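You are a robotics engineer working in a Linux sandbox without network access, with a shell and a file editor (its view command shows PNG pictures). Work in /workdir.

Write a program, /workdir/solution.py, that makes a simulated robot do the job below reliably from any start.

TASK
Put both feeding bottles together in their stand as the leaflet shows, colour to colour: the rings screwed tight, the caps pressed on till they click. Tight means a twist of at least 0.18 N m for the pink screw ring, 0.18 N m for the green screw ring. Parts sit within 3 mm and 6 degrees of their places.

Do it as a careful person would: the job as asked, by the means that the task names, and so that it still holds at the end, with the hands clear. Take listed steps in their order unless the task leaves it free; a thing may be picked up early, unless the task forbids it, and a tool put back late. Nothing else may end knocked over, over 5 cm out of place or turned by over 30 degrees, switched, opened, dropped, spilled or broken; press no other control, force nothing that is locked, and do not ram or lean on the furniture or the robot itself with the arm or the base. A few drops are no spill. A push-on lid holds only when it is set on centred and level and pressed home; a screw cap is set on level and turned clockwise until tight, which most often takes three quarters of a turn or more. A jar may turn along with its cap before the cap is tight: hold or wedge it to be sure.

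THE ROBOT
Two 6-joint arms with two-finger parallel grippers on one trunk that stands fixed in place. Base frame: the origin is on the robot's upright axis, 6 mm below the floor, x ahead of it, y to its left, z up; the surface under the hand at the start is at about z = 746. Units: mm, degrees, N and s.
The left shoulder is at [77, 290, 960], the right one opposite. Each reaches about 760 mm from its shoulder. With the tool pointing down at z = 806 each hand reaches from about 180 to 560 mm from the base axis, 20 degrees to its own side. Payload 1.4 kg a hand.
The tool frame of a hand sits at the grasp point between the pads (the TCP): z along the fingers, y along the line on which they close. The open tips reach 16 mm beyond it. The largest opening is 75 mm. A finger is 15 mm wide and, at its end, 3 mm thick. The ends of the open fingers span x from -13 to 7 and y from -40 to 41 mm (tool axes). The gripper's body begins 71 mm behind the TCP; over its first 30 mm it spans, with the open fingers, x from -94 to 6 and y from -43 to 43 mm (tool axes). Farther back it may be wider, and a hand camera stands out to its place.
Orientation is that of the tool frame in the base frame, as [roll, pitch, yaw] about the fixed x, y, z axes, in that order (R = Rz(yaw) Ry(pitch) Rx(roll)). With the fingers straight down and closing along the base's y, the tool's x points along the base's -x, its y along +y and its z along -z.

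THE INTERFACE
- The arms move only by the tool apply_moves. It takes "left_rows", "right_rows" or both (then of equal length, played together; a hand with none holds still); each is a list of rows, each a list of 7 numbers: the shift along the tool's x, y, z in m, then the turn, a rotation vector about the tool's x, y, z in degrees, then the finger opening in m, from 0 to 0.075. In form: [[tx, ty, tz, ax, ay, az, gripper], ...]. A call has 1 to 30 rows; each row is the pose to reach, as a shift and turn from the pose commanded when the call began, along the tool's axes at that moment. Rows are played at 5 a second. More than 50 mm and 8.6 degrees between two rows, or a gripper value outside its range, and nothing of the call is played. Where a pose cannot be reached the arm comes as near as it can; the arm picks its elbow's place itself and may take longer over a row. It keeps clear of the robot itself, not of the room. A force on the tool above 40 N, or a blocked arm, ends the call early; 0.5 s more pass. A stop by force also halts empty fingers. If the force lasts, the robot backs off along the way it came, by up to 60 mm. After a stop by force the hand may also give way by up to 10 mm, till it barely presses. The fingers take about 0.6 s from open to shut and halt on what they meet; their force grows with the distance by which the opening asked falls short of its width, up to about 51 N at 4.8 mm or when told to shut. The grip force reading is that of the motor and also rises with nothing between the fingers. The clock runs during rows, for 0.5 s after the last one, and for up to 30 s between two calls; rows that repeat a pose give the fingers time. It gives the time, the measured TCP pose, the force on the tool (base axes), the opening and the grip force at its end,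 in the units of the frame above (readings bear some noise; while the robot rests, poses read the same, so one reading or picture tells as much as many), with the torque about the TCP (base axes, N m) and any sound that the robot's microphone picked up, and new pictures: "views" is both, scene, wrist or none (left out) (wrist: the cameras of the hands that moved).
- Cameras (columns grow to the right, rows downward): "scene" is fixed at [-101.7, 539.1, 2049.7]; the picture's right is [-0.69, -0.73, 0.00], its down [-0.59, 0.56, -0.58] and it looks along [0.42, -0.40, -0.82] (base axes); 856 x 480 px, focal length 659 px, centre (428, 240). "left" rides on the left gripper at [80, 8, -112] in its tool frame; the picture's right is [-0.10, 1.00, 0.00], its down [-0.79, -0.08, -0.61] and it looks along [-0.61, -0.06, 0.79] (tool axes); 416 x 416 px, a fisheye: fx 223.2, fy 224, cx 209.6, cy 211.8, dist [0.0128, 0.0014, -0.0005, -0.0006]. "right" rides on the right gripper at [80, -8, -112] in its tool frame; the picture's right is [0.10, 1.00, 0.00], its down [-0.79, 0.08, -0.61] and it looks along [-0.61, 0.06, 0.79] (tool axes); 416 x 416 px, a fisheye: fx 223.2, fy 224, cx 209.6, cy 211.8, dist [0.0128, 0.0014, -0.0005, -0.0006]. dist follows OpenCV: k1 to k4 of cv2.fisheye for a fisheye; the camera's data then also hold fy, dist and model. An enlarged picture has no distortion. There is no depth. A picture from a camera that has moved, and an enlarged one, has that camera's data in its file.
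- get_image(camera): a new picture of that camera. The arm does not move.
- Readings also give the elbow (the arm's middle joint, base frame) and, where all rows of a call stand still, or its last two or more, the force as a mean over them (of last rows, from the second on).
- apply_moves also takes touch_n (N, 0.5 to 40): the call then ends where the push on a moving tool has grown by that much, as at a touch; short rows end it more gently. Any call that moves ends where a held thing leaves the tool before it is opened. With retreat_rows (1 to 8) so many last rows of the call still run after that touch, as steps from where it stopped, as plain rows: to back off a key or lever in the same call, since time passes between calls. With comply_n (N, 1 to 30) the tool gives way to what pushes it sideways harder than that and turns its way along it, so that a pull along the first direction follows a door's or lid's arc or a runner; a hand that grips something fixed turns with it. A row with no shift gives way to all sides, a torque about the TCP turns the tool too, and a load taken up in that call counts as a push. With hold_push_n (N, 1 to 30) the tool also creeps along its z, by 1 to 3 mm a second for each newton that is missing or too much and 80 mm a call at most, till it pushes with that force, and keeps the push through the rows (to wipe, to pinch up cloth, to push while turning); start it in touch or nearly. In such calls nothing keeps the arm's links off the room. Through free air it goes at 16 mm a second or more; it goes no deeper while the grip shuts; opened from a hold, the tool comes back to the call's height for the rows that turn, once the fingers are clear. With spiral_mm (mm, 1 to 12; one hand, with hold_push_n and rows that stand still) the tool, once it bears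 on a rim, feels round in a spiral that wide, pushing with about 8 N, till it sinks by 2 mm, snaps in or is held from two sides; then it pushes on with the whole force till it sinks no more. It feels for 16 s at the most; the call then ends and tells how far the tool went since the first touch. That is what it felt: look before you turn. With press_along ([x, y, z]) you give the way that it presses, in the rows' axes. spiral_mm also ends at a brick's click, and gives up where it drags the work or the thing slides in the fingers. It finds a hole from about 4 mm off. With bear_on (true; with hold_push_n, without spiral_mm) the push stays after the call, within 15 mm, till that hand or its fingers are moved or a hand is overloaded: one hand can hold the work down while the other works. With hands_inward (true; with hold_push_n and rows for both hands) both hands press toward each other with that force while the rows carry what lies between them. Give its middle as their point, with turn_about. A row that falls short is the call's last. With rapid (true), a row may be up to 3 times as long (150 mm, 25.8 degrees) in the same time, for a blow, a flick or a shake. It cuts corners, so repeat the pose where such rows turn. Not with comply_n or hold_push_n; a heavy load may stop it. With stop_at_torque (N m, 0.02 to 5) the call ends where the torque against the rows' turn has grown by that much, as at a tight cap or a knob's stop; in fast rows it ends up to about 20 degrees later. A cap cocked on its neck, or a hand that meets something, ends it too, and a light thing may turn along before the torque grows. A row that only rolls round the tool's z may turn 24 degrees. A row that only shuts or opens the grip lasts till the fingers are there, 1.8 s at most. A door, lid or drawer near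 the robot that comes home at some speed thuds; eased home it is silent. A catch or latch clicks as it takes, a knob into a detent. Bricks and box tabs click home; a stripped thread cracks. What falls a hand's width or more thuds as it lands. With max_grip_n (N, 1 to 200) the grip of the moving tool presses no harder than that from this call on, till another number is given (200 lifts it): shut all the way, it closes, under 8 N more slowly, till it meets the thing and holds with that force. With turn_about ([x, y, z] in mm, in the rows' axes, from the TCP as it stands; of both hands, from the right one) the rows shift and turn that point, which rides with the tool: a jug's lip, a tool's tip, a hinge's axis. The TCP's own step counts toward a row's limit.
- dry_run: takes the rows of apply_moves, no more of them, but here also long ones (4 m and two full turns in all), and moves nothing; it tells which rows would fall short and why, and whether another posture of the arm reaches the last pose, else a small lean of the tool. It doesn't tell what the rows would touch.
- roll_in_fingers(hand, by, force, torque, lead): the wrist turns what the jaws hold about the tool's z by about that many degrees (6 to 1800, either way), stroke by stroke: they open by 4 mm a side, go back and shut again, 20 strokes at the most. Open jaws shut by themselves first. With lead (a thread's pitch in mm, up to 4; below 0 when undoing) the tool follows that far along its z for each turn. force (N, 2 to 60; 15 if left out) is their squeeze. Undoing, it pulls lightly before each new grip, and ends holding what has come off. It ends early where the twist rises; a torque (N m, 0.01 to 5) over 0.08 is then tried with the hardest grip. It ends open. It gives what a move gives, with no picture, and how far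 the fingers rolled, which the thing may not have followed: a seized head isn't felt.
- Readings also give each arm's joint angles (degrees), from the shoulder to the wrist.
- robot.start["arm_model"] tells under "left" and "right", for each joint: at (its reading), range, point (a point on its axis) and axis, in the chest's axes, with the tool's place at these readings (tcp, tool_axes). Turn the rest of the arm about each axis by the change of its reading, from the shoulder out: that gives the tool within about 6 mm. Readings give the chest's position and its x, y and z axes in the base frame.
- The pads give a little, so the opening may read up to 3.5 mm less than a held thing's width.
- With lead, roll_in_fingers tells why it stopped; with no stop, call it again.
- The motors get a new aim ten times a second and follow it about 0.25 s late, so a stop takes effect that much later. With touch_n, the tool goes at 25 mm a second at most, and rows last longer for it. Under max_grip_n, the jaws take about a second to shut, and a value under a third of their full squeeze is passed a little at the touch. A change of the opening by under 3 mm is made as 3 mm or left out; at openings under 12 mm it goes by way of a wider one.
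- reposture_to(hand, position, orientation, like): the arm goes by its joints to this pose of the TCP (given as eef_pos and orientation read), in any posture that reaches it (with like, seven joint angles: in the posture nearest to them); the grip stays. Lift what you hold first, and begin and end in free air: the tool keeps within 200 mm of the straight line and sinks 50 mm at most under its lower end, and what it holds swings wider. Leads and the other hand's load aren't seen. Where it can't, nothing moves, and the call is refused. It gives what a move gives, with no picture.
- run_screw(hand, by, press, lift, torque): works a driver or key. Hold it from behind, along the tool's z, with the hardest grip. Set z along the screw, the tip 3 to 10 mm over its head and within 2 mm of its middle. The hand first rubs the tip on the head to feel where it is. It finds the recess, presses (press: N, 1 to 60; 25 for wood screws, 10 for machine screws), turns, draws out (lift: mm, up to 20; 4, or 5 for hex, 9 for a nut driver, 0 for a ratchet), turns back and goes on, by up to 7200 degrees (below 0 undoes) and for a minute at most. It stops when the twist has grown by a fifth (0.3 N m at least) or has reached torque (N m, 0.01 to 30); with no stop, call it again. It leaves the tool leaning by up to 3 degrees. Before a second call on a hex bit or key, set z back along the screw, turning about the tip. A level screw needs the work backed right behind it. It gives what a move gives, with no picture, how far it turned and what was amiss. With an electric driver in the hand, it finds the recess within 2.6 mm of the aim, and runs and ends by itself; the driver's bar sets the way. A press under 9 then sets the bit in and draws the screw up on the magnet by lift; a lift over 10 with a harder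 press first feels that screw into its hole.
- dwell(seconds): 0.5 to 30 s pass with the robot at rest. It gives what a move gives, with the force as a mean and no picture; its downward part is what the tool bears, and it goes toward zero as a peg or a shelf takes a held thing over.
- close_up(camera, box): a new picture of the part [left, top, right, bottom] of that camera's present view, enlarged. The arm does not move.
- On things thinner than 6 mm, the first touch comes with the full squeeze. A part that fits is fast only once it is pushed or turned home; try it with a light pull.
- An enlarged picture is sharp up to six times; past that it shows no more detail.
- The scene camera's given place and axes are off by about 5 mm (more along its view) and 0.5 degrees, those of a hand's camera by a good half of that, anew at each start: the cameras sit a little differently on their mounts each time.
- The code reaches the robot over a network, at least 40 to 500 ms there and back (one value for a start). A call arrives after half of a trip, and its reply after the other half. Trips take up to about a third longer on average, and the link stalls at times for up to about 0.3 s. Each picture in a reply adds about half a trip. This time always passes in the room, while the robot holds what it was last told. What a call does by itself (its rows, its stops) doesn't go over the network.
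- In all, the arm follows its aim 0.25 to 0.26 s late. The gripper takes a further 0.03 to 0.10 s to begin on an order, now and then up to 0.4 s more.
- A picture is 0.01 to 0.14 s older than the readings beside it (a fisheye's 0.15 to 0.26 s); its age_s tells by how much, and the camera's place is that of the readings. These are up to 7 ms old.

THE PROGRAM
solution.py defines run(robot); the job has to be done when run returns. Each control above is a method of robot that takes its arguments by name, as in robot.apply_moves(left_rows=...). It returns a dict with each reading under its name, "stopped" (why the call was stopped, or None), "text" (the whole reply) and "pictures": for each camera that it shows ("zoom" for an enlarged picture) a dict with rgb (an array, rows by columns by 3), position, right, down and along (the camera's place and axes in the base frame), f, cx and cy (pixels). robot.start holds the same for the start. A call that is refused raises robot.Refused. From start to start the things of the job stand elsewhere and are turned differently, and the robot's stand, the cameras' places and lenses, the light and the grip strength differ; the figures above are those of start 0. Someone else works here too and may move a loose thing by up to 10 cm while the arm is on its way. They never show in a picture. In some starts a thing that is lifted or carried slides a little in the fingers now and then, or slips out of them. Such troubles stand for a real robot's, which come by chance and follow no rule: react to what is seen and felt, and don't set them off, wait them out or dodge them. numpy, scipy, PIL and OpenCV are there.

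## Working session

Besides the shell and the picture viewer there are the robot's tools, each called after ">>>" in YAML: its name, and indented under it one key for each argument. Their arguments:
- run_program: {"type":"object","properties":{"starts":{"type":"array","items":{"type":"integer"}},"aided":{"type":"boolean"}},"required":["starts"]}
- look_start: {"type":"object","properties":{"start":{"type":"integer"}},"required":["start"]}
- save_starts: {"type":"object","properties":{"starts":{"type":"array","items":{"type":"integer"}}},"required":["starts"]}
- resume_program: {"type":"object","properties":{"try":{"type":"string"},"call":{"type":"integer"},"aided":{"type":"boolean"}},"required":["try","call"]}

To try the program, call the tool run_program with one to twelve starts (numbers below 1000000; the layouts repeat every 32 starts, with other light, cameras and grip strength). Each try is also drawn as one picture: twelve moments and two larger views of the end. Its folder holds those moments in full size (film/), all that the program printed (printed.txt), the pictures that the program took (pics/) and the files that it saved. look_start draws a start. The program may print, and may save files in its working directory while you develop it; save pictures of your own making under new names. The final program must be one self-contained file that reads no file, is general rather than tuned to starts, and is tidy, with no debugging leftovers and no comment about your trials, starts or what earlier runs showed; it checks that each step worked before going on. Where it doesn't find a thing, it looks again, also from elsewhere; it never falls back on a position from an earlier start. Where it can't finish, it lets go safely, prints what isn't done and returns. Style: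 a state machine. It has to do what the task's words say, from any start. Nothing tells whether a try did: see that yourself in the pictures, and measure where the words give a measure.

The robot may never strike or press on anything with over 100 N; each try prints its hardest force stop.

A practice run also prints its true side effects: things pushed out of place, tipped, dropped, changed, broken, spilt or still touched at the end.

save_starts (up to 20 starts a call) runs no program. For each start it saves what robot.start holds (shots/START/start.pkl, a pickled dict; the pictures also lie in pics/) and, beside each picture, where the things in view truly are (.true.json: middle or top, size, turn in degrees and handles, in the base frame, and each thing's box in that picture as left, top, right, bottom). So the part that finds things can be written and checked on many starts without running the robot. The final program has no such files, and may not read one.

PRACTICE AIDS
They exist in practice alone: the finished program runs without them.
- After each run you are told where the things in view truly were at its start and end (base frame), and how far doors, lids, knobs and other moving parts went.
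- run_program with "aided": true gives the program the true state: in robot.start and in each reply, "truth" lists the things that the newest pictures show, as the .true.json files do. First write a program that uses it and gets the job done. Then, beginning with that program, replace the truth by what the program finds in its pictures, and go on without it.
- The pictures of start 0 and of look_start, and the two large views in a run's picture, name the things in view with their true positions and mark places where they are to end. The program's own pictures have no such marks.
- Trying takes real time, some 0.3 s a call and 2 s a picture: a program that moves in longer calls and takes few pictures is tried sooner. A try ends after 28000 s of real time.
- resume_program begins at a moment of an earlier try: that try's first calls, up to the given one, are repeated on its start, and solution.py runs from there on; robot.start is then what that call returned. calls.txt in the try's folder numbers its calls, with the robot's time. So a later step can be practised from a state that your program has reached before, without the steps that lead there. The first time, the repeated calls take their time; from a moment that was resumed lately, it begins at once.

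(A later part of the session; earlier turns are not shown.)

>>> run_program:
  starts: [1,3,5,6,8,9,10,12]
  aided: true

```text
start 1: the program crashed; ended at 0 s after 0 calls; force stops 0; side effects: none; picture: runs/029_start1/film.png
truly, at the start (base frame, mm): beech bottle stand middle [485.0, 131.0, 766.0], turned -70.0 degrees; pink feeding bottle middle [469.0, -57.0, 811.0], turned -161.0 degrees; blue vent tube middle [588.0, 275.0, 760.0], turned 96.0 degrees; amber teat middle [297.0, -225.0, 768.0], turned 158.0 degrees; green feeding bottle middle [333.0, -70.0, 811.0], turned 133.0 degrees; blue vent tube middle [289.0, 142.0, 760.0], turned 13.0 degrees; amber teat middle [611.0, 199.0, 768.0], turned -104.0 degrees; pink screw ring middle [356.0, 311.0, 760.0], turned 42.0 degrees; pink teat cap middle [445.0, -143.0, 773.0], turned -79.0 degrees; green screw ring middle [315.0, -366.0, 760.0], turned 110.0 degrees; green teat cap middle [510.0, -356.0, 773.0], turned -33.0 degrees; white draining block middle [535.0, 349.0, 766.0], turned -89.0 degrees
truly, at the end (base frame, mm): beech bottle stand middle [485.0, 131.0, 766.0], turned -70.0 degrees; pink feeding bottle middle [469.0, -57.0, 811.0], turned -161.0 degrees; blue vent tube middle [588.0, 275.0, 760.0], turned 96.0 degrees; amber teat middle [297.0, -225.0, 768.0], turned 158.0 degrees; green feeding bottle middle [333.0, -70.0, 811.0], turned 133.0 degrees; blue vent tube middle [289.0, 142.0, 760.0], turned 13.0 degrees; amber teat middle [611.0, 199.0, 768.0], turned -104.0 degrees; pink screw ring middle [356.0, 311.0, 760.0], turned 42.0 degrees; pink teat cap middle [445.0, -143.0, 773.0], turned -79.0 degrees; green screw ring middle [315.0, -366.0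, 760.0], turned 110.0 degrees; green teat cap middle [510.0, -356.0, 773.0], turned -33.0 degrees; white draining block middle [535.0, 349.0, 766.0], turned -89.0 degrees
Traceback (most recent call last):
  File "solution.py", line 2253, in run
    try: job.run(state)
         ~~~~~~~^^^^^^^
  File "solution.py", line 1792, in run
    state = self.step(state)
  File "solution.py", line 2126, in <lambda>
    old = getattr(cls, name); setattr(cls, name, lambda *a, **k: f(old, *a, **k))
                                                                 ~^^^^^^^^^^^^^^
  File "solution.py", line 2244, in _
    note(state.name, *extra); return old(self, state)
                                     ~~~^^^^^^^^^^^^^
  File "solution.py", line 1796, in step
    return getattr(self, state.name.lower())()
           ~~~~~~~~~~~~~~~~~~~~~~~~~~~~~~~~~^^
  File "solution.py", line 1847, in survey
    arm.travel([self.posture(arm, *self.PARKED)])
    ~~~~~~~~~~^^^^^^^^^^^^^^^^^^^^^^^^^^^^^^^^^^^
  File "solution.py", line 838, in travel
    self.follow(np.array([np.interp(gone / gone[-1] * lengths[-1], lengths, joint) for joint in points.T]).T, rest=2)
    ~~~~~~~~~~~^^^^^^^^^^^^^^^^^^^^^^^^^^^^^^^^^^^^^^^^^^^^^^^^^^^^^^^^^^^^^^^^^^^^^^^^^^^^^^^^^^^^^^^^^^^^^^^^^^^^^^
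  File "solution.py", line 2126, in <lambda>
    old = getattr(cls, name); setattr(cls, name, lambda *a, **k: f(old, *a, **k))
                                                                 ~^^^^^^^^^^^^^^
  File "solution.py", line 2195, in _
    old(self, path, *a, **k)
    ~~~^^^^^^^^^^^^^^^^^^^^^
  File "solution.py", line 830, in follow
    self.play(commands, **options)
    ~~~~~~~~~^^^^^^^^^^^^^^^^^^^^^
  File "solution.py", line 2126, in <lambda>
    old = getattr(cls, name); setattr(cls, name, lambda *a, **k: f(old, *a, **k))
                                                                 ~^^^^^^^^^^^^^^
  File "solution.py", line 2225, in _
    d = dict(arm=self.name, why=[n for n in names if n not in ('_', '<lambda>')][:3], c0=self.command, r0=self.readings, commands=np.array(commands), t0=self.reply['time_s'], breakaway=self.breakaway.copy())
                                                                                                                                                                                         ^^^^^^^^^^^^^^
AttributeError: 'Arm' object has no attribute 'breakaway'

start 3: the program crashed; ended at 0 s after 0 calls; force stops 0; side effects: none; picture: runs/029_start3/film.png
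truly, at the start (base frame, mm): beech bottle stand middle [570.0, -186.0, 765.0], turned -68.0 degrees; pink feeding bottle middle [382.0, -58.0, 810.0], turned 1.0 degrees; blue vent tube middle [627.0, 83.0, 759.0], turned 75.0 degrees; amber teat middle [719.0, -236.0, 767.0], turned -134.0 degrees; green feeding bottle middle [339.0, 235.0, 810.0], turned -24.0 degrees; blue vent tube middle [462.0, 12.0, 759.0], turned 65.0 degrees; amber teat middle [416.0, 171.0, 767.0], turned -179.0 degrees; pink screw ring middle [459.0, 249.0, 759.0], turned -170.0 degrees; pink teat cap middle [382.0, -148.0, 772.0], turned -24.0 degrees; green screw ring middle [468.0, -286.0, 759.0], turned 80.0 degrees; green teat cap middle [583.0, -395.0, 772.0], turned -61.0 degrees; white draining block middle [549.0, 285.0, 765.0], turned -81.0 degrees
truly, at the end (base frame, mm): beech bottle stand middle [570.0, -186.0, 765.0], turned -68.0 degrees; pink feeding bottle middle [382.0, -58.0, 810.0], turned 1.0 degrees; blue vent tube middle [627.0, 83.0, 759.0], turned 75.0 degrees; amber teat middle [719.0, -236.0, 767.0], turned -134.0 degrees; green feeding bottle middle [339.0, 235.0, 810.0], turned -24.0 degrees; blue vent tube middle [462.0, 12.0, 759.0], turned 65.0 degrees; amber teat middle [416.0, 171.0, 767.0], turned -179.0 degrees; pink screw ring middle [459.0, 249.0, 759.0], turned -170.0 degrees; pink teat cap middle [382.0, -148.0, 772.0], turned -24.0 degrees; green screw ring middle [468.0, -286.0, 759.0], turned 80.0 degrees; green teat cap middle [583.0, -395.0, 772.0], turned -61.0 degrees; white draining block middle [549.0, 285.0, 765.0], turned -81.0 degrees
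Traceback (most recent call last):
  File "solution.py", line 2253, in run
    try: job.run(state)
         ~~~~~~~^^^^^^^
  File "solution.py", line 1792, in run
    state = self.step(state)
  File "solution.py", line 2126, in <lambda>
    old = getattr(cls, name); setattr(cls, name, lambda *a, **k: f(old, *a, **k))
                                                                 ~^^^^^^^^^^^^^^
  File "solution.py", line 2244, in _
    note(state.name, *extra); return old(self, state)
                                     ~~~^^^^^^^^^^^^^
  File "solution.py", line 1796, in step
    return getattr(self, state.name.lower())()
           ~~~~~~~~~~~~~~~~~~~~~~~~~~~~~~~~~^^
  File "solution.py", line 1847, in survey
    arm.travel([self.posture(arm, *self.PARKED)])
    ~~~~~~~~~~^^^^^^^^^^^^^^^^^^^^^^^^^^^^^^^^^^^
  File "solution.py", line 838, in travel
    self.follow(np.array([np.interp(gone / gone[-1] * lengths[-1], lengths, joint) for joint in points.T]).T, rest=2)
    ~~~~~~~~~~~^^^^^^^^^^^^^^^^^^^^^^^^^^^^^^^^^^^^^^^^^^^^^^^^^^^^^^^^^^^^^^^^^^^^^^^^^^^^^^^^^^^^^^^^^^^^^^^^^^^^^^
  File "solution.py", line 2126, in <lambda>
    old = getattr(cls, name); setattr(cls, name, lambda *a, **k: f(old, *a, **k))
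                                                                 ~^^^^^^^^^^^^^^
  File "solution.py", line 2195, in _
    old(self, path, *a, **k)
    ~~~^^^^^^^^^^^^^^^^^^^^^
  File "solution.py", line 830, in follow
    self.play(commands, **options)
    ~~~~~~~~~^^^^^^^^^^^^^^^^^^^^^
  File "solution.py", line 2126, in <lambda>
    old = getattr(cls, name); setattr(cls, name, lambda *a, **k: f(old, *a, **k))
                                                                 ~^^^^^^^^^^^^^^
  File "solution.py", line 2225, in _
    d = dict(arm=self.name, why=[n for n in names if n not in ('_', '<lambda>')][:3], c0=self.command, r0=self.readings, commands=np.array(commands), t0=self.reply['time_s'], breakaway=self.breakaway.copy())
                                                                                                                                                                                         ^^^^^^^^^^^^^^
AttributeError: 'Arm' object has no attribute 'breakaway'

start 5: the program crashed; ended at 0 s after 0 calls; force stops 0; side effects: none; picture: runs/029_start5/film.png
truly, at the start (base frame, mm): beech bottle stand middle [343.0, 1.0, 764.0], turned 104.0 degrees; pink feeding bottle middle [531.0, -44.0, 809.0], turned 34.0 degrees; blue vent tube middle [470.0, 298.0, 758.0], turned 43.0 degrees; amber teat middle [444.0, -305.0, 766.0], turned -135.0 degrees; green feeding bottle middle [457.0, 433.0, 809.0], turned -176.0 degrees; blue vent tube middle [240.0, 556.0, 758.0], turned 80.0 degrees; amber teat middle [506.0, 87.0, 766.0], turned -15.0 degrees; pink screw ring middle [294.0, 293.0, 758.0], turned 11.0 degrees; pink teat cap middle [264.0, -186.0, 771.0], turned 27.0 degrees; green screw ring middle [563.0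, -165.0, 758.0], turned 66.0 degrees; green teat cap middle [424.0, -190.0, 771.0], turned -78.0 degrees; white draining block middle [388.0, 407.0, 764.0], turned -79.0 degrees; leaflet middle [675.0, 274.0, 879.0], turned -82.0 degrees
truly, at the end (base frame, mm): beech bottle stand middle [343.0, 1.0, 764.0], turned 104.0 degrees; pink feeding bottle middle [531.0, -44.0, 809.0], turned 34.0 degrees; blue vent tube middle [470.0, 298.0, 758.0], turned 43.0 degrees; amber teat middle [444.0, -305.0, 766.0], turned -135.0 degrees; green feeding bottle middle [457.0, 433.0, 809.0], turned -176.0 degrees; blue vent tube middle [240.0, 556.0, 758.0], turned 80.0 degrees; amber teat middle [506.0, 87.0, 766.0], turned -15.0 degrees; pink screw ring middle [294.0, 293.0, 758.0], turned 11.0 degrees; pink teat cap middle [264.0, -186.0, 771.0], turned 27.0 degrees; green screw ring middle [563.0, -165.0, 758.0], turned 66.0 degrees; green teat cap middle [424.0, -190.0, 771.0], turned -78.0 degrees; white draining block middle [388.0, 407.0, 764.0], turned -79.0 degrees; leaflet middle [675.0, 274.0, 879.0], turned -82.0 degrees
Traceback (most recent call last):
  File "solution.py", line 2253, in run
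    try: job.run(state)
         ~~~~~~~^^^^^^^
  File "solution.py", line 1792, in run
    state = self.step(state)
  File "solution.py", line 2126, in <lambda>
    old = getattr(cls, name); setattr(cls, name, lambda *a, **k: f(old, *a, **k))
                                                                 ~^^^^^^^^^^^^^^
  File "solution.py", line 2244, in _
    note(state.name, *extra); return old(self, state)
                                     ~~~^^^^^^^^^^^^^
  File "solution.py", line 1796, in step
    return getattr(self, state.name.lower())()
           ~~~~~~~~~~~~~~~~~~~~~~~~~~~~~~~~~^^
  File "solution.py", line 1847, in survey
    arm.travel([self.posture(arm, *self.PARKED)])
    ~~~~~~~~~~^^^^^^^^^^^^^^^^^^^^^^^^^^^^^^^^^^^
  File "solution.py", line 838, in travel
    self.follow(np.array([np.interp(gone / gone[-1] * lengths[-1], lengths, joint) for joint in points.T]).T, rest=2)
    ~~~~~~~~~~~^^^^^^^^^^^^^^^^^^^^^^^^^^^^^^^^^^^^^^^^^^^^^^^^^^^^^^^^^^^^^^^^^^^^^^^^^^^^^^^^^^^^^^^^^^^^^^^^^^^^^^
  File "solution.py", line 2126, in <lambda>
    old = getattr(cls, name); setattr(cls, name, lambda *a, **k: f(old, *a, **k))
                                                                 ~^^^^^^^^^^^^^^
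  File "solution.py", line 2195, in _
    old(self, path, *a, **k)
    ~~~^^^^^^^^^^^^^^^^^^^^^
  File "solution.py", line 830, in follow
    self.play(commands, **options)
    ~~~~~~~~~^^^^^^^^^^^^^^^^^^^^^
  File "solution.py", line 2126, in <lambda>
    old = getattr(cls, name); setattr(cls, name, lambda *a, **k: f(old, *a, **k))
                                                                 ~^^^^^^^^^^^^^^
  File "solution.py", line 2225, in _
    d = dict(arm=self.name, why=[n for n in names if n not in ('_', '<lambda>')][:3], c0=self.command, r0=self.readings, commands=np.array(commands), t0=self.reply['time_s'], breakaway=self.breakaway.copy())
                                                                                                                                                                                         ^^^^^^^^^^^^^^
AttributeError: 'Arm' object has no attribute 'breakaway'

start 6: the program crashed; ended at 0 s after 0 calls; force stops 0; side effects: none; picture: runs/029_start6/film.png
truly, at the start (base frame, mm): beech bottle stand middle [457.0, 45.0, 757.0], turned -84.0 degrees; pink feeding bottle middle [564.0, -69.0, 802.0], turned 176.0 degrees; blue vent tube middle [282.0, 118.0, 752.0], turned 47.0 degrees; amber teat middle [586.0, 36.0, 759.0], turned -54.0 degrees; green feeding bottle middle [596.0, 152.0, 802.0], turned 150.0 degrees; blue vent tube middle [415.0, 264.0, 752.0], turned -59.0 degrees; amber teat middle [575.0, 239.0, 759.0], turned -13.0 degrees; pink screw ring middle [388.0, 416.0, 751.0], turned -119.0 degrees; pink teat cap middle [537.0, -363.0, 764.0], turned 11.0 degrees; green screw ring middle [369.0, -72.0, 751.0], turned -121.0 degrees; green teat cap middle [528.0, -223.0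, 764.0], turned 35.0 degrees; white draining block middle [505.0, 362.0, 757.0], turned -84.0 degrees
truly, at the end (base frame, mm): beech bottle stand middle [457.0, 45.0, 757.0], turned -84.0 degrees; pink feeding bottle middle [564.0, -69.0, 802.0], turned 176.0 degrees; blue vent tube middle [282.0, 118.0, 752.0], turned 47.0 degrees; amber teat middle [586.0, 36.0, 759.0], turned -54.0 degrees; green feeding bottle middle [596.0, 152.0, 802.0], turned 150.0 degrees; blue vent tube middle [415.0, 264.0, 752.0], turned -59.0 degrees; amber teat middle [575.0, 239.0, 759.0], turned -13.0 degrees; pink screw ring middle [388.0, 416.0, 751.0], turned -119.0 degrees; pink teat cap middle [537.0, -363.0, 764.0], turned 11.0 degrees; green screw ring middle [369.0, -72.0, 751.0], turned -121.0 degrees; green teat cap middle [528.0, -223.0, 764.0], turned 35.0 degrees; white draining block middle [505.0, 362.0, 757.0], turned -84.0 degrees
Traceback (most recent call last):
  File "solution.py", line 2253, in run
    try: job.run(state)
         ~~~~~~~^^^^^^^
  File "solution.py", line 1792, in run
    state = self.step(state)
  File "solution.py", line 2126, in <lambda>
    old = getattr(cls, name); setattr(cls, name, lambda *a, **k: f(old, *a, **k))
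                                                                 ~^^^^^^^^^^^^^^
  File "solution.py", line 2244, in _
    note(state.name, *extra); return old(self, state)
                                     ~~~^^^^^^^^^^^^^
  File "solution.py", line 1796, in step
    return getattr(self, state.name.lower())()
           ~~~~~~~~~~~~~~~~~~~~~~~~~~~~~~~~~^^
  File "solution.py", line 1847, in survey
    arm.travel([self.posture(arm, *self.PARKED)])
    ~~~~~~~~~~^^^^^^^^^^^^^^^^^^^^^^^^^^^^^^^^^^^
  File "solution.py", line 838, in travel
    self.follow(np.array([np.interp(gone / gone[-1] * lengths[-1], lengths, joint) for joint in points.T]).T, rest=2)
    ~~~~~~~~~~~^^^^^^^^^^^^^^^^^^^^^^^^^^^^^^^^^^^^^^^^^^^^^^^^^^^^^^^^^^^^^^^^^^^^^^^^^^^^^^^^^^^^^^^^^^^^^^^^^^^^^^
  File "solution.py", line 2126, in <lambda>
    old = getattr(cls, name); setattr(cls, name, lambda *a, **k: f(old, *a, **k))
                                                                 ~^^^^^^^^^^^^^^
  File "solution.py", line 2195, in _
    old(self, path, *a, **k)
    ~~~^^^^^^^^^^^^^^^^^^^^^
  File "solution.py", line 830, in follow
    self.play(commands, **options)
    ~~~~~~~~~^^^^^^^^^^^^^^^^^^^^^
  File "solution.py", line 2126, in <lambda>
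    old = getattr(cls, name); setattr(cls, name, lambda *a, **k: f(old, *a, **k))
                                                                 ~^^^^^^^^^^^^^^
  File "solution.py", line 2225, in _
    d = dict(arm=self.name, why=[n for n in names if n not in ('_', '<lambda>')][:3], c0=self.command, r0=self.readings, commands=np.array(commands), t0=self.reply['time_s'], breakaway=self.breakaway.copy())
                                                                                                                                                                                         ^^^^^^^^^^^^^^
AttributeError: 'Arm' object has no attribute 'breakaway'

start 8: the program crashed; ended at 0 s after 0 calls; force stops 0; side effects: none; picture: runs/029_start8/film.png
truly, at the start (base frame, mm): beech bottle stand middle [430.0, -22.0, 760.0], turned -22.0 degrees; pink feeding bottle middle [341.0, -149.0, 805.0], turned -122.0 degrees; blue vent tube middle [411.0, 143.0, 754.0], turned 1.0 degrees; amber teat middle [664.0, -254.0, 762.0], turned -121.0 degrees; green feeding bottle middle [637.0, -68.0, 805.0], turned -178.0 degrees; blue vent tube middle [397.0, 289.0, 754.0], turned 49.0 degrees; amber teat middle [543.0, 408.0, 762.0], turned -29.0 degrees; pink screw ring middle [559.0, 92.0, 753.0], turned 98.0 degrees; pink teat cap middle [604.0, -166.0, 767.0], turned -7.0 degrees; green screw ring middle [392.0, -428.0, 753.0], turned -131.0 degrees; green teat cap middle [587.0, -420.0, 767.0], turned 104.0 degrees; white draining block middle [584.0, 283.0, 760.0], turned -93.0 degrees
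truly, at the end (base frame, mm): beech bottle stand middle [430.0, -22.0, 760.0], turned -22.0 degrees; pink feeding bottle middle [341.0, -149.0, 805.0], turned -122.0 degrees; blue vent tube middle [411.0, 143.0, 754.0], turned 1.0 degrees; amber teat middle [664.0, -254.0, 762.0], turned -121.0 degrees; green feeding bottle middle [637.0, -68.0, 805.0], turned -178.0 degrees; blue vent tube middle [397.0, 289.0, 754.0], turned 49.0 degrees; amber teat middle [543.0, 408.0, 762.0], turned -29.0 degrees; pink screw ring middle [559.0, 92.0, 753.0], turned 98.0 degrees; pink teat cap middle [604.0, -166.0, 767.0], turned -7.0 degrees; green screw ring middle [392.0, -428.0, 753.0], turned -131.0 degrees; green teat cap middle [587.0, -420.0, 767.0], turned 104.0 degrees; white draining block middle [584.0, 283.0, 760.0], turned -93.0 degrees
Traceback (most recent call last):
  File "solution.py", line 2253, in run
    try: job.run(state)
         ~~~~~~~^^^^^^^
  File "solution.py", line 1792, in run
    state = self.step(state)
  File "solution.py", line 2126, in <lambda>
    old = getattr(cls, name); setattr(cls, name, lambda *a, **k: f(old, *a, **k))
                                                                 ~^^^^^^^^^^^^^^
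  File "solution.py", line 2244, in _
    note(state.name, *extra); return old(self, state)
                                     ~~~^^^^^^^^^^^^^
  File "solution.py", line 1796, in step
    return getattr(self, state.name.lower())()
           ~~~~~~~~~~~~~~~~~~~~~~~~~~~~~~~~~^^
  File "solution.py", line 1847, in survey
    arm.travel([self.posture(arm, *self.PARKED)])
    ~~~~~~~~~~^^^^^^^^^^^^^^^^^^^^^^^^^^^^^^^^^^^
  File "solution.py", line 838, in travel
    self.follow(np.array([np.interp(gone / gone[-1] * lengths[-1], lengths, joint) for joint in points.T]).T, rest=2)
    ~~~~~~~~~~~^^^^^^^^^^^^^^^^^^^^^^^^^^^^^^^^^^^^^^^^^^^^^^^^^^^^^^^^^^^^^^^^^^^^^^^^^^^^^^^^^^^^^^^^^^^^^^^^^^^^^^
  File "solution.py", line 2126, in <lambda>
    old = getattr(cls, name); setattr(cls, name, lambda *a, **k: f(old, *a, **k))
                                                                 ~^^^^^^^^^^^^^^
  File "solution.py", line 2195, in _
    old(self, path, *a, **k)
    ~~~^^^^^^^^^^^^^^^^^^^^^
  File "solution.py", line 830, in follow
    self.play(commands, **options)
    ~~~~~~~~~^^^^^^^^^^^^^^^^^^^^^
  File "solution.py", line 2126, in <lambda>
    old = getattr(cls, name); setattr(cls, name, lambda *a, **k: f(old, *a, **k))
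                                                                 ~^^^^^^^^^^^^^^
  File "solution.py", line 2225, in _
    d = dict(arm=self.name, why=[n for n in names if n not in ('_', '<lambda>')][:3], c0=self.command, r0=self.readings, commands=np.array(commands), t0=self.reply['time_s'], breakaway=self.breakaway.copy())
                                                                                                                                                                                         ^^^^^^^^^^^^^^
AttributeError: 'Arm' object has no attribute 'breakaway'

start 9: the program crashed; ended at 0 s after 0 calls; force stops 0; side effects: none; picture: runs/029_start9/film.png
truly, at the start (base frame, mm): beech bottle stand middle [610.0, -130.0, 761.0], turned 82.0 degrees; pink feeding bottle middle [472.0, -496.0, 806.0], turned -16.0 degrees; blue vent tube middle [580.0, 383.0, 756.0], turned 53.0 degrees; amber teat middle [638.0, -285.0, 763.0], turned -1.0 degrees; green feeding bottle middle [447.0, 73.0, 806.0], turned 151.0 degrees; blue vent tube middle [525.0, 246.0, 756.0], turned -81.0 degrees; amber teat middle [590.0, 153.0, 763.0], turned -122.0 degrees; pink screw ring middle [599.0, 64.0, 755.0], turned 47.0 degrees; pink teat cap middle [433.0, -346.0, 768.0], turned 32.0 degrees; green screw ring middle [687.0, -445.0, 755.0], turned 163.0 degrees; green teat cap middle [458.0, -266.0, 768.0], turned -101.0 degrees
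truly, at the end (base frame, mm): beech bottle stand middle [610.0, -130.0, 761.0], turned 82.0 degrees; pink feeding bottle middle [472.0, -496.0, 806.0], turned -16.0 degrees; blue vent tube middle [580.0, 383.0, 756.0], turned 53.0 degrees; amber teat middle [638.0, -285.0, 763.0], turned -1.0 degrees; green feeding bottle middle [447.0, 73.0, 806.0], turned 151.0 degrees; blue vent tube middle [525.0, 246.0, 756.0], turned -81.0 degrees; amber teat middle [590.0, 153.0, 763.0], turned -122.0 degrees; pink screw ring middle [599.0, 64.0, 755.0], turned 47.0 degrees; pink teat cap middle [433.0, -346.0, 768.0], turned 32.0 degrees; green screw ring middle [687.0, -445.0, 755.0], turned 163.0 degrees; green teat cap middle [458.0, -266.0, 768.0], turned -101.0 degrees
Traceback (most recent call last):
  File "solution.py", line 2253, in run
    try: job.run(state)
         ~~~~~~~^^^^^^^
  File "solution.py", line 1792, in run
    state = self.step(state)
  File "solution.py", line 2126, in <lambda>
    old = getattr(cls, name); setattr(cls, name, lambda *a, **k: f(old, *a, **k))
                                                                 ~^^^^^^^^^^^^^^
  File "solution.py", line 2244, in _
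    note(state.name, *extra); return old(self, state)
                                     ~~~^^^^^^^^^^^^^
  File "solution.py", line 1796, in step
    return getattr(self, state.name.lower())()
           ~~~~~~~~~~~~~~~~~~~~~~~~~~~~~~~~~^^
  File "solution.py", line 1847, in survey
    arm.travel([self.posture(arm, *self.PARKED)])
    ~~~~~~~~~~^^^^^^^^^^^^^^^^^^^^^^^^^^^^^^^^^^^
  File "solution.py", line 838, in travel
    self.follow(np.array([np.interp(gone / gone[-1] * lengths[-1], lengths, joint) for joint in points.T]).T, rest=2)
    ~~~~~~~~~~~^^^^^^^^^^^^^^^^^^^^^^^^^^^^^^^^^^^^^^^^^^^^^^^^^^^^^^^^^^^^^^^^^^^^^^^^^^^^^^^^^^^^^^^^^^^^^^^^^^^^^^
  File "solution.py", line 2126, in <lambda>
    old = getattr(cls, name); setattr(cls, name, lambda *a, **k: f(old, *a, **k))
                                                                 ~^^^^^^^^^^^^^^
  File "solution.py", line 2195, in _
    old(self, path, *a, **k)
    ~~~^^^^^^^^^^^^^^^^^^^^^
  File "solution.py", line 830, in follow
    self.play(commands, **options)
    ~~~~~~~~~^^^^^^^^^^^^^^^^^^^^^
  File "solution.py", line 2126, in <lambda>
    old = getattr(cls, name); setattr(cls, name, lambda *a, **k: f(old, *a, **k))
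                                                                 ~^^^^^^^^^^^^^^
  File "solution.py", line 2225, in _
    d = dict(arm=self.name, why=[n for n in names if n not in ('_', '<lambda>')][:3], c0=self.command, r0=self.readings, commands=np.array(commands), t0=self.reply['time_s'], breakaway=self.breakaway.copy())
                                                                                                                                                                                         ^^^^^^^^^^^^^^
AttributeError: 'Arm' object has no attribute 'breakaway'

start 10: the program crashed; ended at 0 s after 0 calls; force stops 0; side effects: none; picture: runs/029_start10/film.png
truly, at the start (base frame, mm): beech bottle stand middle [553.0, -121.0, 755.0], turned 50.0 degrees; pink feeding bottle middle [477.0, -487.0, 800.0], turned -41.0 degrees; blue vent tube middle [510.0, 189.0, 749.0], turned -45.0 degrees; amber teat middle [340.0, -258.0, 757.0], turned 170.0 degrees; green feeding bottle middle [361.0, 5.0, 800.0], turned -144.0 degrees; blue vent tube middle [603.0, 92.0, 750.0], turned 125.0 degrees; amber teat middle [383.0, 202.0, 757.0], turned -42.0 degrees; pink screw ring middle [382.0, -164.0, 749.0], turned -111.0 degrees; pink teat cap middle [511.0, -367.0, 762.0], turned -13.0 degrees; green screw ring middle [367.0, -410.0, 749.0], turned -177.0 degrees; green teat cap middle [616.0, -307.0, 762.0], turned -132.0 degrees
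truly, at the end (base frame, mm): beech bottle stand middle [553.0, -121.0, 755.0], turned 50.0 degrees; pink feeding bottle middle [477.0, -487.0, 800.0], turned -41.0 degrees; blue vent tube middle [510.0, 189.0, 749.0], turned -45.0 degrees; amber teat middle [340.0, -258.0, 757.0], turned 170.0 degrees; green feeding bottle middle [361.0, 5.0, 800.0], turned -144.0 degrees; blue vent tube middle [603.0, 92.0, 750.0], turned 125.0 degrees; amber teat middle [383.0, 202.0, 757.0], turned -42.0 degrees; pink screw ring middle [382.0, -164.0, 749.0], turned -111.0 degrees; pink teat cap middle [511.0, -367.0, 762.0], turned -13.0 degrees; green screw ring middle [367.0, -410.0, 749.0], turned -177.0 degrees; green teat cap middle [616.0, -307.0, 762.0], turned -132.0 degrees
Traceback (most recent call last):
  File "solution.py", line 2253, in run
    try: job.run(state)
         ~~~~~~~^^^^^^^
  File "solution.py", line 1792, in run
    state = self.step(state)
  File "solution.py", line 2126, in <lambda>
    old = getattr(cls, name); setattr(cls, name, lambda *a, **k: f(old, *a, **k))
                                                                 ~^^^^^^^^^^^^^^
  File "solution.py", line 2244, in _
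    note(state.name, *extra); return old(self, state)
                                     ~~~^^^^^^^^^^^^^
  File "solution.py", line 1796, in step
    return getattr(self, state.name.lower())()
           ~~~~~~~~~~~~~~~~~~~~~~~~~~~~~~~~~^^
  File "solution.py", line 1847, in survey
    arm.travel([self.posture(arm, *self.PARKED)])
    ~~~~~~~~~~^^^^^^^^^^^^^^^^^^^^^^^^^^^^^^^^^^^
  File "solution.py", line 838, in travel
    self.follow(np.array([np.interp(gone / gone[-1] * lengths[-1], lengths, joint) for joint in points.T]).T, rest=2)
    ~~~~~~~~~~~^^^^^^^^^^^^^^^^^^^^^^^^^^^^^^^^^^^^^^^^^^^^^^^^^^^^^^^^^^^^^^^^^^^^^^^^^^^^^^^^^^^^^^^^^^^^^^^^^^^^^^
  File "solution.py", line 2126, in <lambda>
    old = getattr(cls, name); setattr(cls, name, lambda *a, **k: f(old, *a, **k))
                                                                 ~^^^^^^^^^^^^^^
  File "solution.py", line 2195, in _
    old(self, path, *a, **k)
    ~~~^^^^^^^^^^^^^^^^^^^^^
  File "solution.py", line 830, in follow
    self.play(commands, **options)
    ~~~~~~~~~^^^^^^^^^^^^^^^^^^^^^
  File "solution.py", line 2126, in <lambda>
    old = getattr(cls, name); setattr(cls, name, lambda *a, **k: f(old, *a, **k))
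                                                                 ~^^^^^^^^^^^^^^
  File "solution.py", line 2225, in _
    d = dict(arm=self.name, why=[n for n in names if n not in ('_', '<lambda>')][:3], c0=self.command, r0=self.readings, commands=np.array(commands), t0=self.reply['time_s'], breakaway=self.breakaway.copy())
                                                                                                                                                                                         ^^^^^^^^^^^^^^
AttributeError: 'Arm' object has no attribute 'breakaway'

start 12: the program crashed; ended at 0 s after 0 calls; force stops 0; side effects: none; picture: runs/029_start12/film.png
truly, at the start (base frame, mm): beech bottle stand middle [476.0, -7.0, 749.0], turned -95.0 degrees; pink feeding bottle middle [496.0, -167.0, 794.0], turned -94.0 degrees; blue vent tube middle [721.0, 301.0, 743.0], turned -53.0 degrees; amber teat middle [283.0, -130.0, 751.0], turned 81.0 degrees; green feeding bottle middle [315.0, 57.0, 794.0], turned 69.0 degrees; blue vent tube middle [396.0, 287.0, 743.0], turned 41.0 degrees; amber teat middle [409.0, 186.0, 751.0], turned 64.0 degrees; pink screw ring middle [576.0, 141.0, 743.0], turned -109.0 degrees; pink teat cap middle [601.0, -177.0, 756.0], turned -81.0 degrees; green screw ring middle [629.0, -48.0, 743.0], turned 52.0 degrees; green teat cap middle [559.0, -303.0, 756.0], turned 49.0 degrees; white draining block middle [556.0, 306.0, 749.0], turned -92.0 degrees
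truly, at the end (base frame, mm): beech bottle stand middle [476.0, -7.0, 749.0], turned -95.0 degrees; pink feeding bottle middle [496.0, -167.0, 794.0], turned -94.0 degrees; blue vent tube middle [721.0, 301.0, 743.0], turned -53.0 degrees; amber teat middle [283.0, -130.0, 751.0], turned 81.0 degrees; green feeding bottle middle [315.0, 57.0, 794.0], turned 69.0 degrees; blue vent tube middle [396.0, 287.0, 743.0], turned 41.0 degrees; amber teat middle [409.0, 186.0, 751.0], turned 64.0 degrees; pink screw ring middle [576.0, 141.0, 743.0], turned -109.0 degrees; pink teat cap middle [601.0, -177.0, 756.0], turned -81.0 degrees; green screw ring middle [629.0, -48.0, 743.0], turned 52.0 degrees; green teat cap middle [559.0, -303.0, 756.0], turned 49.0 degrees; white draining block middle [556.0, 306.0, 749.0], turned -92.0 degrees
Traceback (most recent call last):
  File "solution.py", line 2253, in run
    try: job.run(state)
         ~~~~~~~^^^^^^^
  File "solution.py", line 1792, in run
    state = self.step(state)
  File "solution.py", line 2126, in <lambda>
    old = getattr(cls, name); setattr(cls, name, lambda *a, **k: f(old, *a, **k))
                                                                 ~^^^^^^^^^^^^^^
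  File "solution.py", line 2244, in _
    note(state.name, *extra); return old(self, state)
                                     ~~~^^^^^^^^^^^^^
  File "solution.py", line 1796, in step
    return getattr(self, state.name.lower())()
           ~~~~~~~~~~~~~~~~~~~~~~~~~~~~~~~~~^^
  File "solution.py", line 1847, in survey
    arm.travel([self.posture(arm, *self.PARKED)])
    ~~~~~~~~~~^^^^^^^^^^^^^^^^^^^^^^^^^^^^^^^^^^^
  File "solution.py", line 838, in travel
    self.follow(np.array([np.interp(gone / gone[-1] * lengths[-1], lengths, joint) for joint in points.T]).T, rest=2)
    ~~~~~~~~~~~^^^^^^^^^^^^^^^^^^^^^^^^^^^^^^^^^^^^^^^^^^^^^^^^^^^^^^^^^^^^^^^^^^^^^^^^^^^^^^^^^^^^^^^^^^^^^^^^^^^^^^
  File "solution.py", line 2126, in <lambda>
    old = getattr(cls, name); setattr(cls, name, lambda *a, **k: f(old, *a, **k))
                                                                 ~^^^^^^^^^^^^^^
  File "solution.py", line 2195, in _
    old(self, path, *a, **k)
    ~~~^^^^^^^^^^^^^^^^^^^^^
  File "solution.py", line 830, in follow
    self.play(commands, **options)
    ~~~~~~~~~^^^^^^^^^^^^^^^^^^^^^
  File "solution.py", line 2126, in <lambda>
    old = getattr(cls, name); setattr(cls, name, lambda *a, **k: f(old, *a, **k))
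                                                                 ~^^^^^^^^^^^^^^
  File "solution.py", line 2225, in _
    d = dict(arm=self.name, why=[n for n in names if n not in ('_', '<lambda>')][:3], c0=self.command, r0=self.readings, commands=np.array(commands), t0=self.reply['time_s'], breakaway=self.breakaway.copy())
                                                                                                                                                                                         ^^^^^^^^^^^^^^
AttributeError: 'Arm' object has no attribute 'breakaway'
```

```bash
cd /workdir && ls && cat dev/hooks.py && cat dev/build.sh && wc -l src/*
```

```text
__pycache__
dev
exp
lay.txt
old
pics
runs
shots
solution.py
src
start0
tools
view
# ======== development hooks
import os, pickle, time, sys
np.set_printoptions(suppress=True, precision=1, linewidth=220)
START = int(os.getcwd().split('start')[-1].split('_')[0])
LAYOUT = pickle.load(open('/workdir/shots/layouts.pkl', 'rb'))[START % 32]
class DEV: calls = 0; truth = None; log = open('log.txt', 'w'); moved = set(); aided = False; watch = False; verbose = False
def note(*a): print(DEV.calls, *a, file=DEV.log, flush=True)
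def wrap(cls, name):
    def deco(f):
        old = getattr(cls, name); setattr(cls, name, lambda *a, **k: f(old, *a, **k))
    return deco
@wrap(Body, 'call')
def _(old, self, control, **k):
    DEV.calls += 1
    if control == 'apply_moves' and DEV.aided and DEV.watch: k['views'] = 'wrist'
    r = old(self, control, **k)
    if 'truth' in r: DEV.truth = r['truth']['things'] if isinstance(r['truth'], dict) else r['truth']
    ex = [l for l in r['text'].split('\n') if not l.startswith(('left_', 'right_', 'time_s', 'chest', 'left joints allow', 'right joints allow', 'picture', 'stops so far'))]
    if ex and control not in ('close_up', 'get_image'): note('   !!', control, [e[:200] for e in ex])
    return r
def true_error(thing, frame):
    c = apply(frame, thing.shape.middle); ts = [t for t in (DEV.truth or LAYOUT) if t['name'].endswith(thing.kind) and (thing.colour not in ('pink', 'green') or thing.colour in t['name'])]
    if not ts: return ''
    t = min(ts, key=lambda t: norm(t['centre'] - c)); return f"err {c - t['centre']} tilt {angle_between(frame[:3, 2], Z):.0f}/{t['tilt']}"
@wrap(Eyes, '_view')
def _(old, self, arm, shot):
    v = old(self, arm, shot); v.number = DEV.calls; v.drawn = cv2.resize(shot['rgb'][..., ::-1], None, fx=1.5, fy=1.5); v.lines = 0; save_view(v); v.shot = {k: x for k, x in shot.items() if k != 'rgb'}; cv2.imwrite(f'v/{v.number:04d}.png', shot['rgb']); return v
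def save_view(v): os.makedirs('v', exist_ok=True); cv2.imwrite(f'v/{v.number:04d}.jpg', v.drawn)
def draw_fit(v, thing, fit):
    if not hasattr(fit, 'trace') or getattr(fit, 'drawn', 0): return
    fit.drawn = 1; _, px, ok = fit.trace
    for u, a in zip(px, ok): cv2.circle(v.drawn, tuple(np.int32(((u + .5) * 1.5 - .5) * 16)), 12, (0, 255, 255) if a == 1 else (255, 255, 0) if a else (0, 0, 255), -1, 16, 4)
    v.lines += 1; cv2.putText(v.drawn, f'{thing} {fit.support:.2f} {fit.seen:.2f}', (4, 620 - 16 * v.lines), 0, .5, (255, 255, 0)); save_view(v)
@wrap(Eyes, 'fit')
def _(old, self, view, thing, *a, **k):
    TRACES.clear(); f = old(self, view, thing, *a, **k)
    if TRACES: f.trace = TRACES[0]
    return f
@wrap(Eyes, 'measure')
def _(old, self, view, thing, *a, **k):
    f = old(self, view, thing, *a, **k)
    if not f.good and (f.seen > .6 or view.fisheye is None): note('   miss', thing, f'{f.support:.2f} {f.seen:.2f}'); draw_fit(view, thing, f)
    return f
@wrap(Eyes, '_fit_new')
def _(old, self, view, thing, tilt, guess):
    f = old(self, view, thing, tilt, guess)
    if view.fisheye is None and f.support > .6: note('     cand', thing, tilt, f'{f.support:.2f} {f.detail:.2f} {f.seen:.2f}')
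    return f
@wrap(Belief, 'correct')
def _(old, self, slopes, miss, weight):
    DEV.surprise = miss @ np.linalg.solve(np.eye(6) + weight @ self.doubt_about(slopes), weight) @ miss
    return old(self, slopes, miss, weight)
@wrap(Eyes, 'learn')
def _(old, self, view, thing, fit):
    old(self, view, thing, fit); draw_fit(view, thing, fit)
    if view.fisheye is None or DEV.surprise > 12 or thing.kind == 'leaflet': note('   saw', view.arm.name[0], thing, f'{fit.support:.2f} {fit.seen:.2f} s{DEV.surprise:.0f}', thing.middle, true_error(thing, thing.pose))
@wrap(Thing, 'become')
def _(old, self, state):
    if state == LOST and self.state != HELD: note('   LOST', self)
    old(self, state)
@wrap(World, 'lay')
def _(old, self, thing, frame, tilt, *a): note('   FOUND', thing, tilt); old(self, thing, frame, tilt, *a)
def report(world):
    for arm in world.arms: note(arm.name, np.array2string(np.delete(arm.errors, np.r_[12:18]), precision=2))
    note('table', round(world.table.height, 1), LAYOUT[0]['foot_top_z'][0])
    for t in world.things: note(' ', t, t.state, *((t.middle, true_error(t, t.pose)) if t.pose is not None else ()))

import zlib, io
def off(a, b): return step_between(b, a)
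@wrap(Arm, 'settle')
def _(old, self, target, *a, **k):
    e, n = off(self.tool, target), DEV.calls; old(self, target, *a, **k); note('   settle', e, '->', off(self.tool, target), DEV.calls - n)
@wrap(Arm, 'line')
def _(old, self, target, *a, **k): old(self, target, *a, **k); note('   line', off(self.tool, target), 'F', self.wrench[:3], self.opening)
@wrap(Arm, 'shut')
def _(old, self, *a): old(self, *a); note('   shut', self.opening)
@wrap(Arm, 'follow')
def _(old, self, path, *a, **k):
    old(self, path, *a, **k)
    if DEV.state in (State.TIGHTEN, State.PRESS, State.SCREW):
        o = DEV.job.world.other(self)
        note('   follow', off(self.tool, self.base @ tool_frame(path[-1])), 'lead', self.command - self.readings, 'W', self.wrench * [1, 1, 1, 10, 10, 10], *((o.wrench * [1, 1, 1, 10, 10, 10], o.command - o.readings) if DEV.state == State.TIGHTEN else ()))
@wrap(Eyes, 'find_in_hand')
def _(old, self, view):
    arm = view.arm; h = arm.hold; DEV.fits = []; r = old(self, view); f = max(DEV.fits, key=lambda f: f.merit); draw_fit(view, arm.load, f)
    P = shift(apply(inverse(h), PAD))
    note('   in hand', r, arm.load, f'{f.support:.2f} {f.seen:.2f}', [f is g for g in DEV.fits].index(True), off(arm.hold @ P, h @ P), true_error(arm.load, arm.load.pose) if DEV.aided else ''); return r
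@wrap(Eyes, 'find_at')
def _(old, self, view, thing, frame):
    DEV.fits = []; r = old(self, view, thing, frame)
    if not r: draw_fit(view, thing, DEV.fits[0])
    P = shift(thing.part.holds[0] * Z if thing.kind in PARTS else 0 * Z)
    note('   find_at', r, thing, [f'{f.support:.2f} {f.seen:.2f}' for f in DEV.fits], off(thing.pose @ P, frame @ P)); return r
DEV.fits = []; DEV.state = None
@wrap(Eyes, 'fit')
def _(old, self, *a, **k): f = old(self, *a, **k); DEV.fits = DEV.fits[-40:] + [f]; return f
DEV.cases = open('cases.pkl', 'wb')
@wrap(Eyes, 'fit')
def _(old, self, view, thing, guess, doubt, shape=None):
    f = old(self, view, thing, guess, doubt, shape); w = self.world; fr = sys._getframe(); names = []
    while fr: names.append(fr.f_code.co_name); fr = fr.f_back
    pickle.dump(dict(n=view.number, shot=view.shot, place=view.place, tint=view.table_tint, i=w.things.index(thing), guess=guess, doubt=doubt, share=shape and shape.factors[1], why=[n for n in names if n not in ('_', '<lambda>', '<genexpr>')][:3],
                     things=[(t.pose, t.state) for t in w.things], arms=[(a.base, a.angles, a.opening) for a in w.arms], fit=(f.pose, f.support, f.seen)), DEV.cases); DEV.cases.flush(); return f
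DEV.moves = open('moves.pkl', 'wb')
@wrap(Arm, 'play')
def _(old, self, commands, *a, **k):
    fr = sys._getframe(); names = []
    while fr: names.append(fr.f_code.co_name); fr = fr.f_back
    d = dict(arm=self.name, why=[n for n in names if n not in ('_', '<lambda>')][:3], c0=self.command, r0=self.readings, commands=np.array(commands), t0=self.reply['time_s'], breakaway=self.breakaway.copy())
    old(self, commands, *a, **k)
    pickle.dump(dict(d, n=DEV.calls, c1=self.command, r1=self.readings, wrench=self.wrench, opening=self.opening, t1=self.reply['time_s'], load=self.load and self.load.kind), DEV.moves); DEV.moves.flush()
class Pk(pickle.Pickler):
    def persistent_id(s, o):
        if o is DEV.robot: return ('robot',)
        if isinstance(o, type) and globals().get(o.__name__) is o and o.__module__ == Job.__module__: return ('cls', o.__name__)
        if isinstance(o, np.ndarray) and o.size > 100000: return ('img', o.shape)
class Unpk(pickle.Unpickler):
    def persistent_load(s, p): return DEV.robot if p[0] == 'robot' else globals()[p[1]] if p[0] == 'cls' else np.zeros(p[1], np.float32)
_print = print
def print(*a, **k):
    if 'file' not in k: note('PRINT', *a); a = (DEV.calls,) + a
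    _print(*a, **k)
@wrap(Job, 'step')
def _(old, self, state):
    os.makedirs('st', exist_ok=True); b = io.BytesIO(); Pk(b).dump((self, state, DEV.calls)); open(f'st/{DEV.calls:04d}_{state.name}', 'wb').write(zlib.compress(b.getvalue(), 1))
    DEV.state, m = state, self.move
    extra = (m.arm.name, m.thing, 'to', m.support or m.rest[:3, 3], f'cost {m.cost:.0f} alpha {np.degrees(np.arctan2(-m.grip[2, 0], -m.grip[2, 2])):.0f} h {apply(m.grip, PAD)[2]:.0f}', m.arm.angles_for(m.thing.pose @ m.grip).round(), f'turned {m.thing.turned:.0f} proud {m.thing.proud:.1f}' * (m.thing.state == SEATED)) if state == State.PICK else ()
    note(state.name, *extra); return old(self, state)
Job.MOST_SETBACKS = 4
def run(robot):
    DEV.robot = robot; DEV.aided = 'truth' in robot.start
    if robot.start['time_s'] > 0:
        import glob
        job, state, DEV.calls = Unpk(io.BytesIO(zlib.decompress(open(glob.glob('/workdir/runs/' + open('/workdir/dev/resume.txt').read().strip())[0], 'rb').read()))).load()
    else: job, state = Job(robot), State.SURVEY
    DEV.job = job
    try: job.run(state)
    finally: report(job.world); note('cpu', time.process_time())
cd /workdir; cat src/*.py dev/hooks.py $2 > solution.py; python3 -m py_compile solution.py; [ -n "$1" ] && echo "$1" > dev/resume.txt; true
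   122 src/10_geometry.py
   208 src/20_shapes.py
   256 src/30_vision.py
   160 src/40_kinematics.py
   179 src/50_arm.py
    34 src/55_parts.py
   256 src/60_world.py
   266 src/70_eyes.py
   259 src/80_planner.py
   376 src/90_job.py
  2116 total
```

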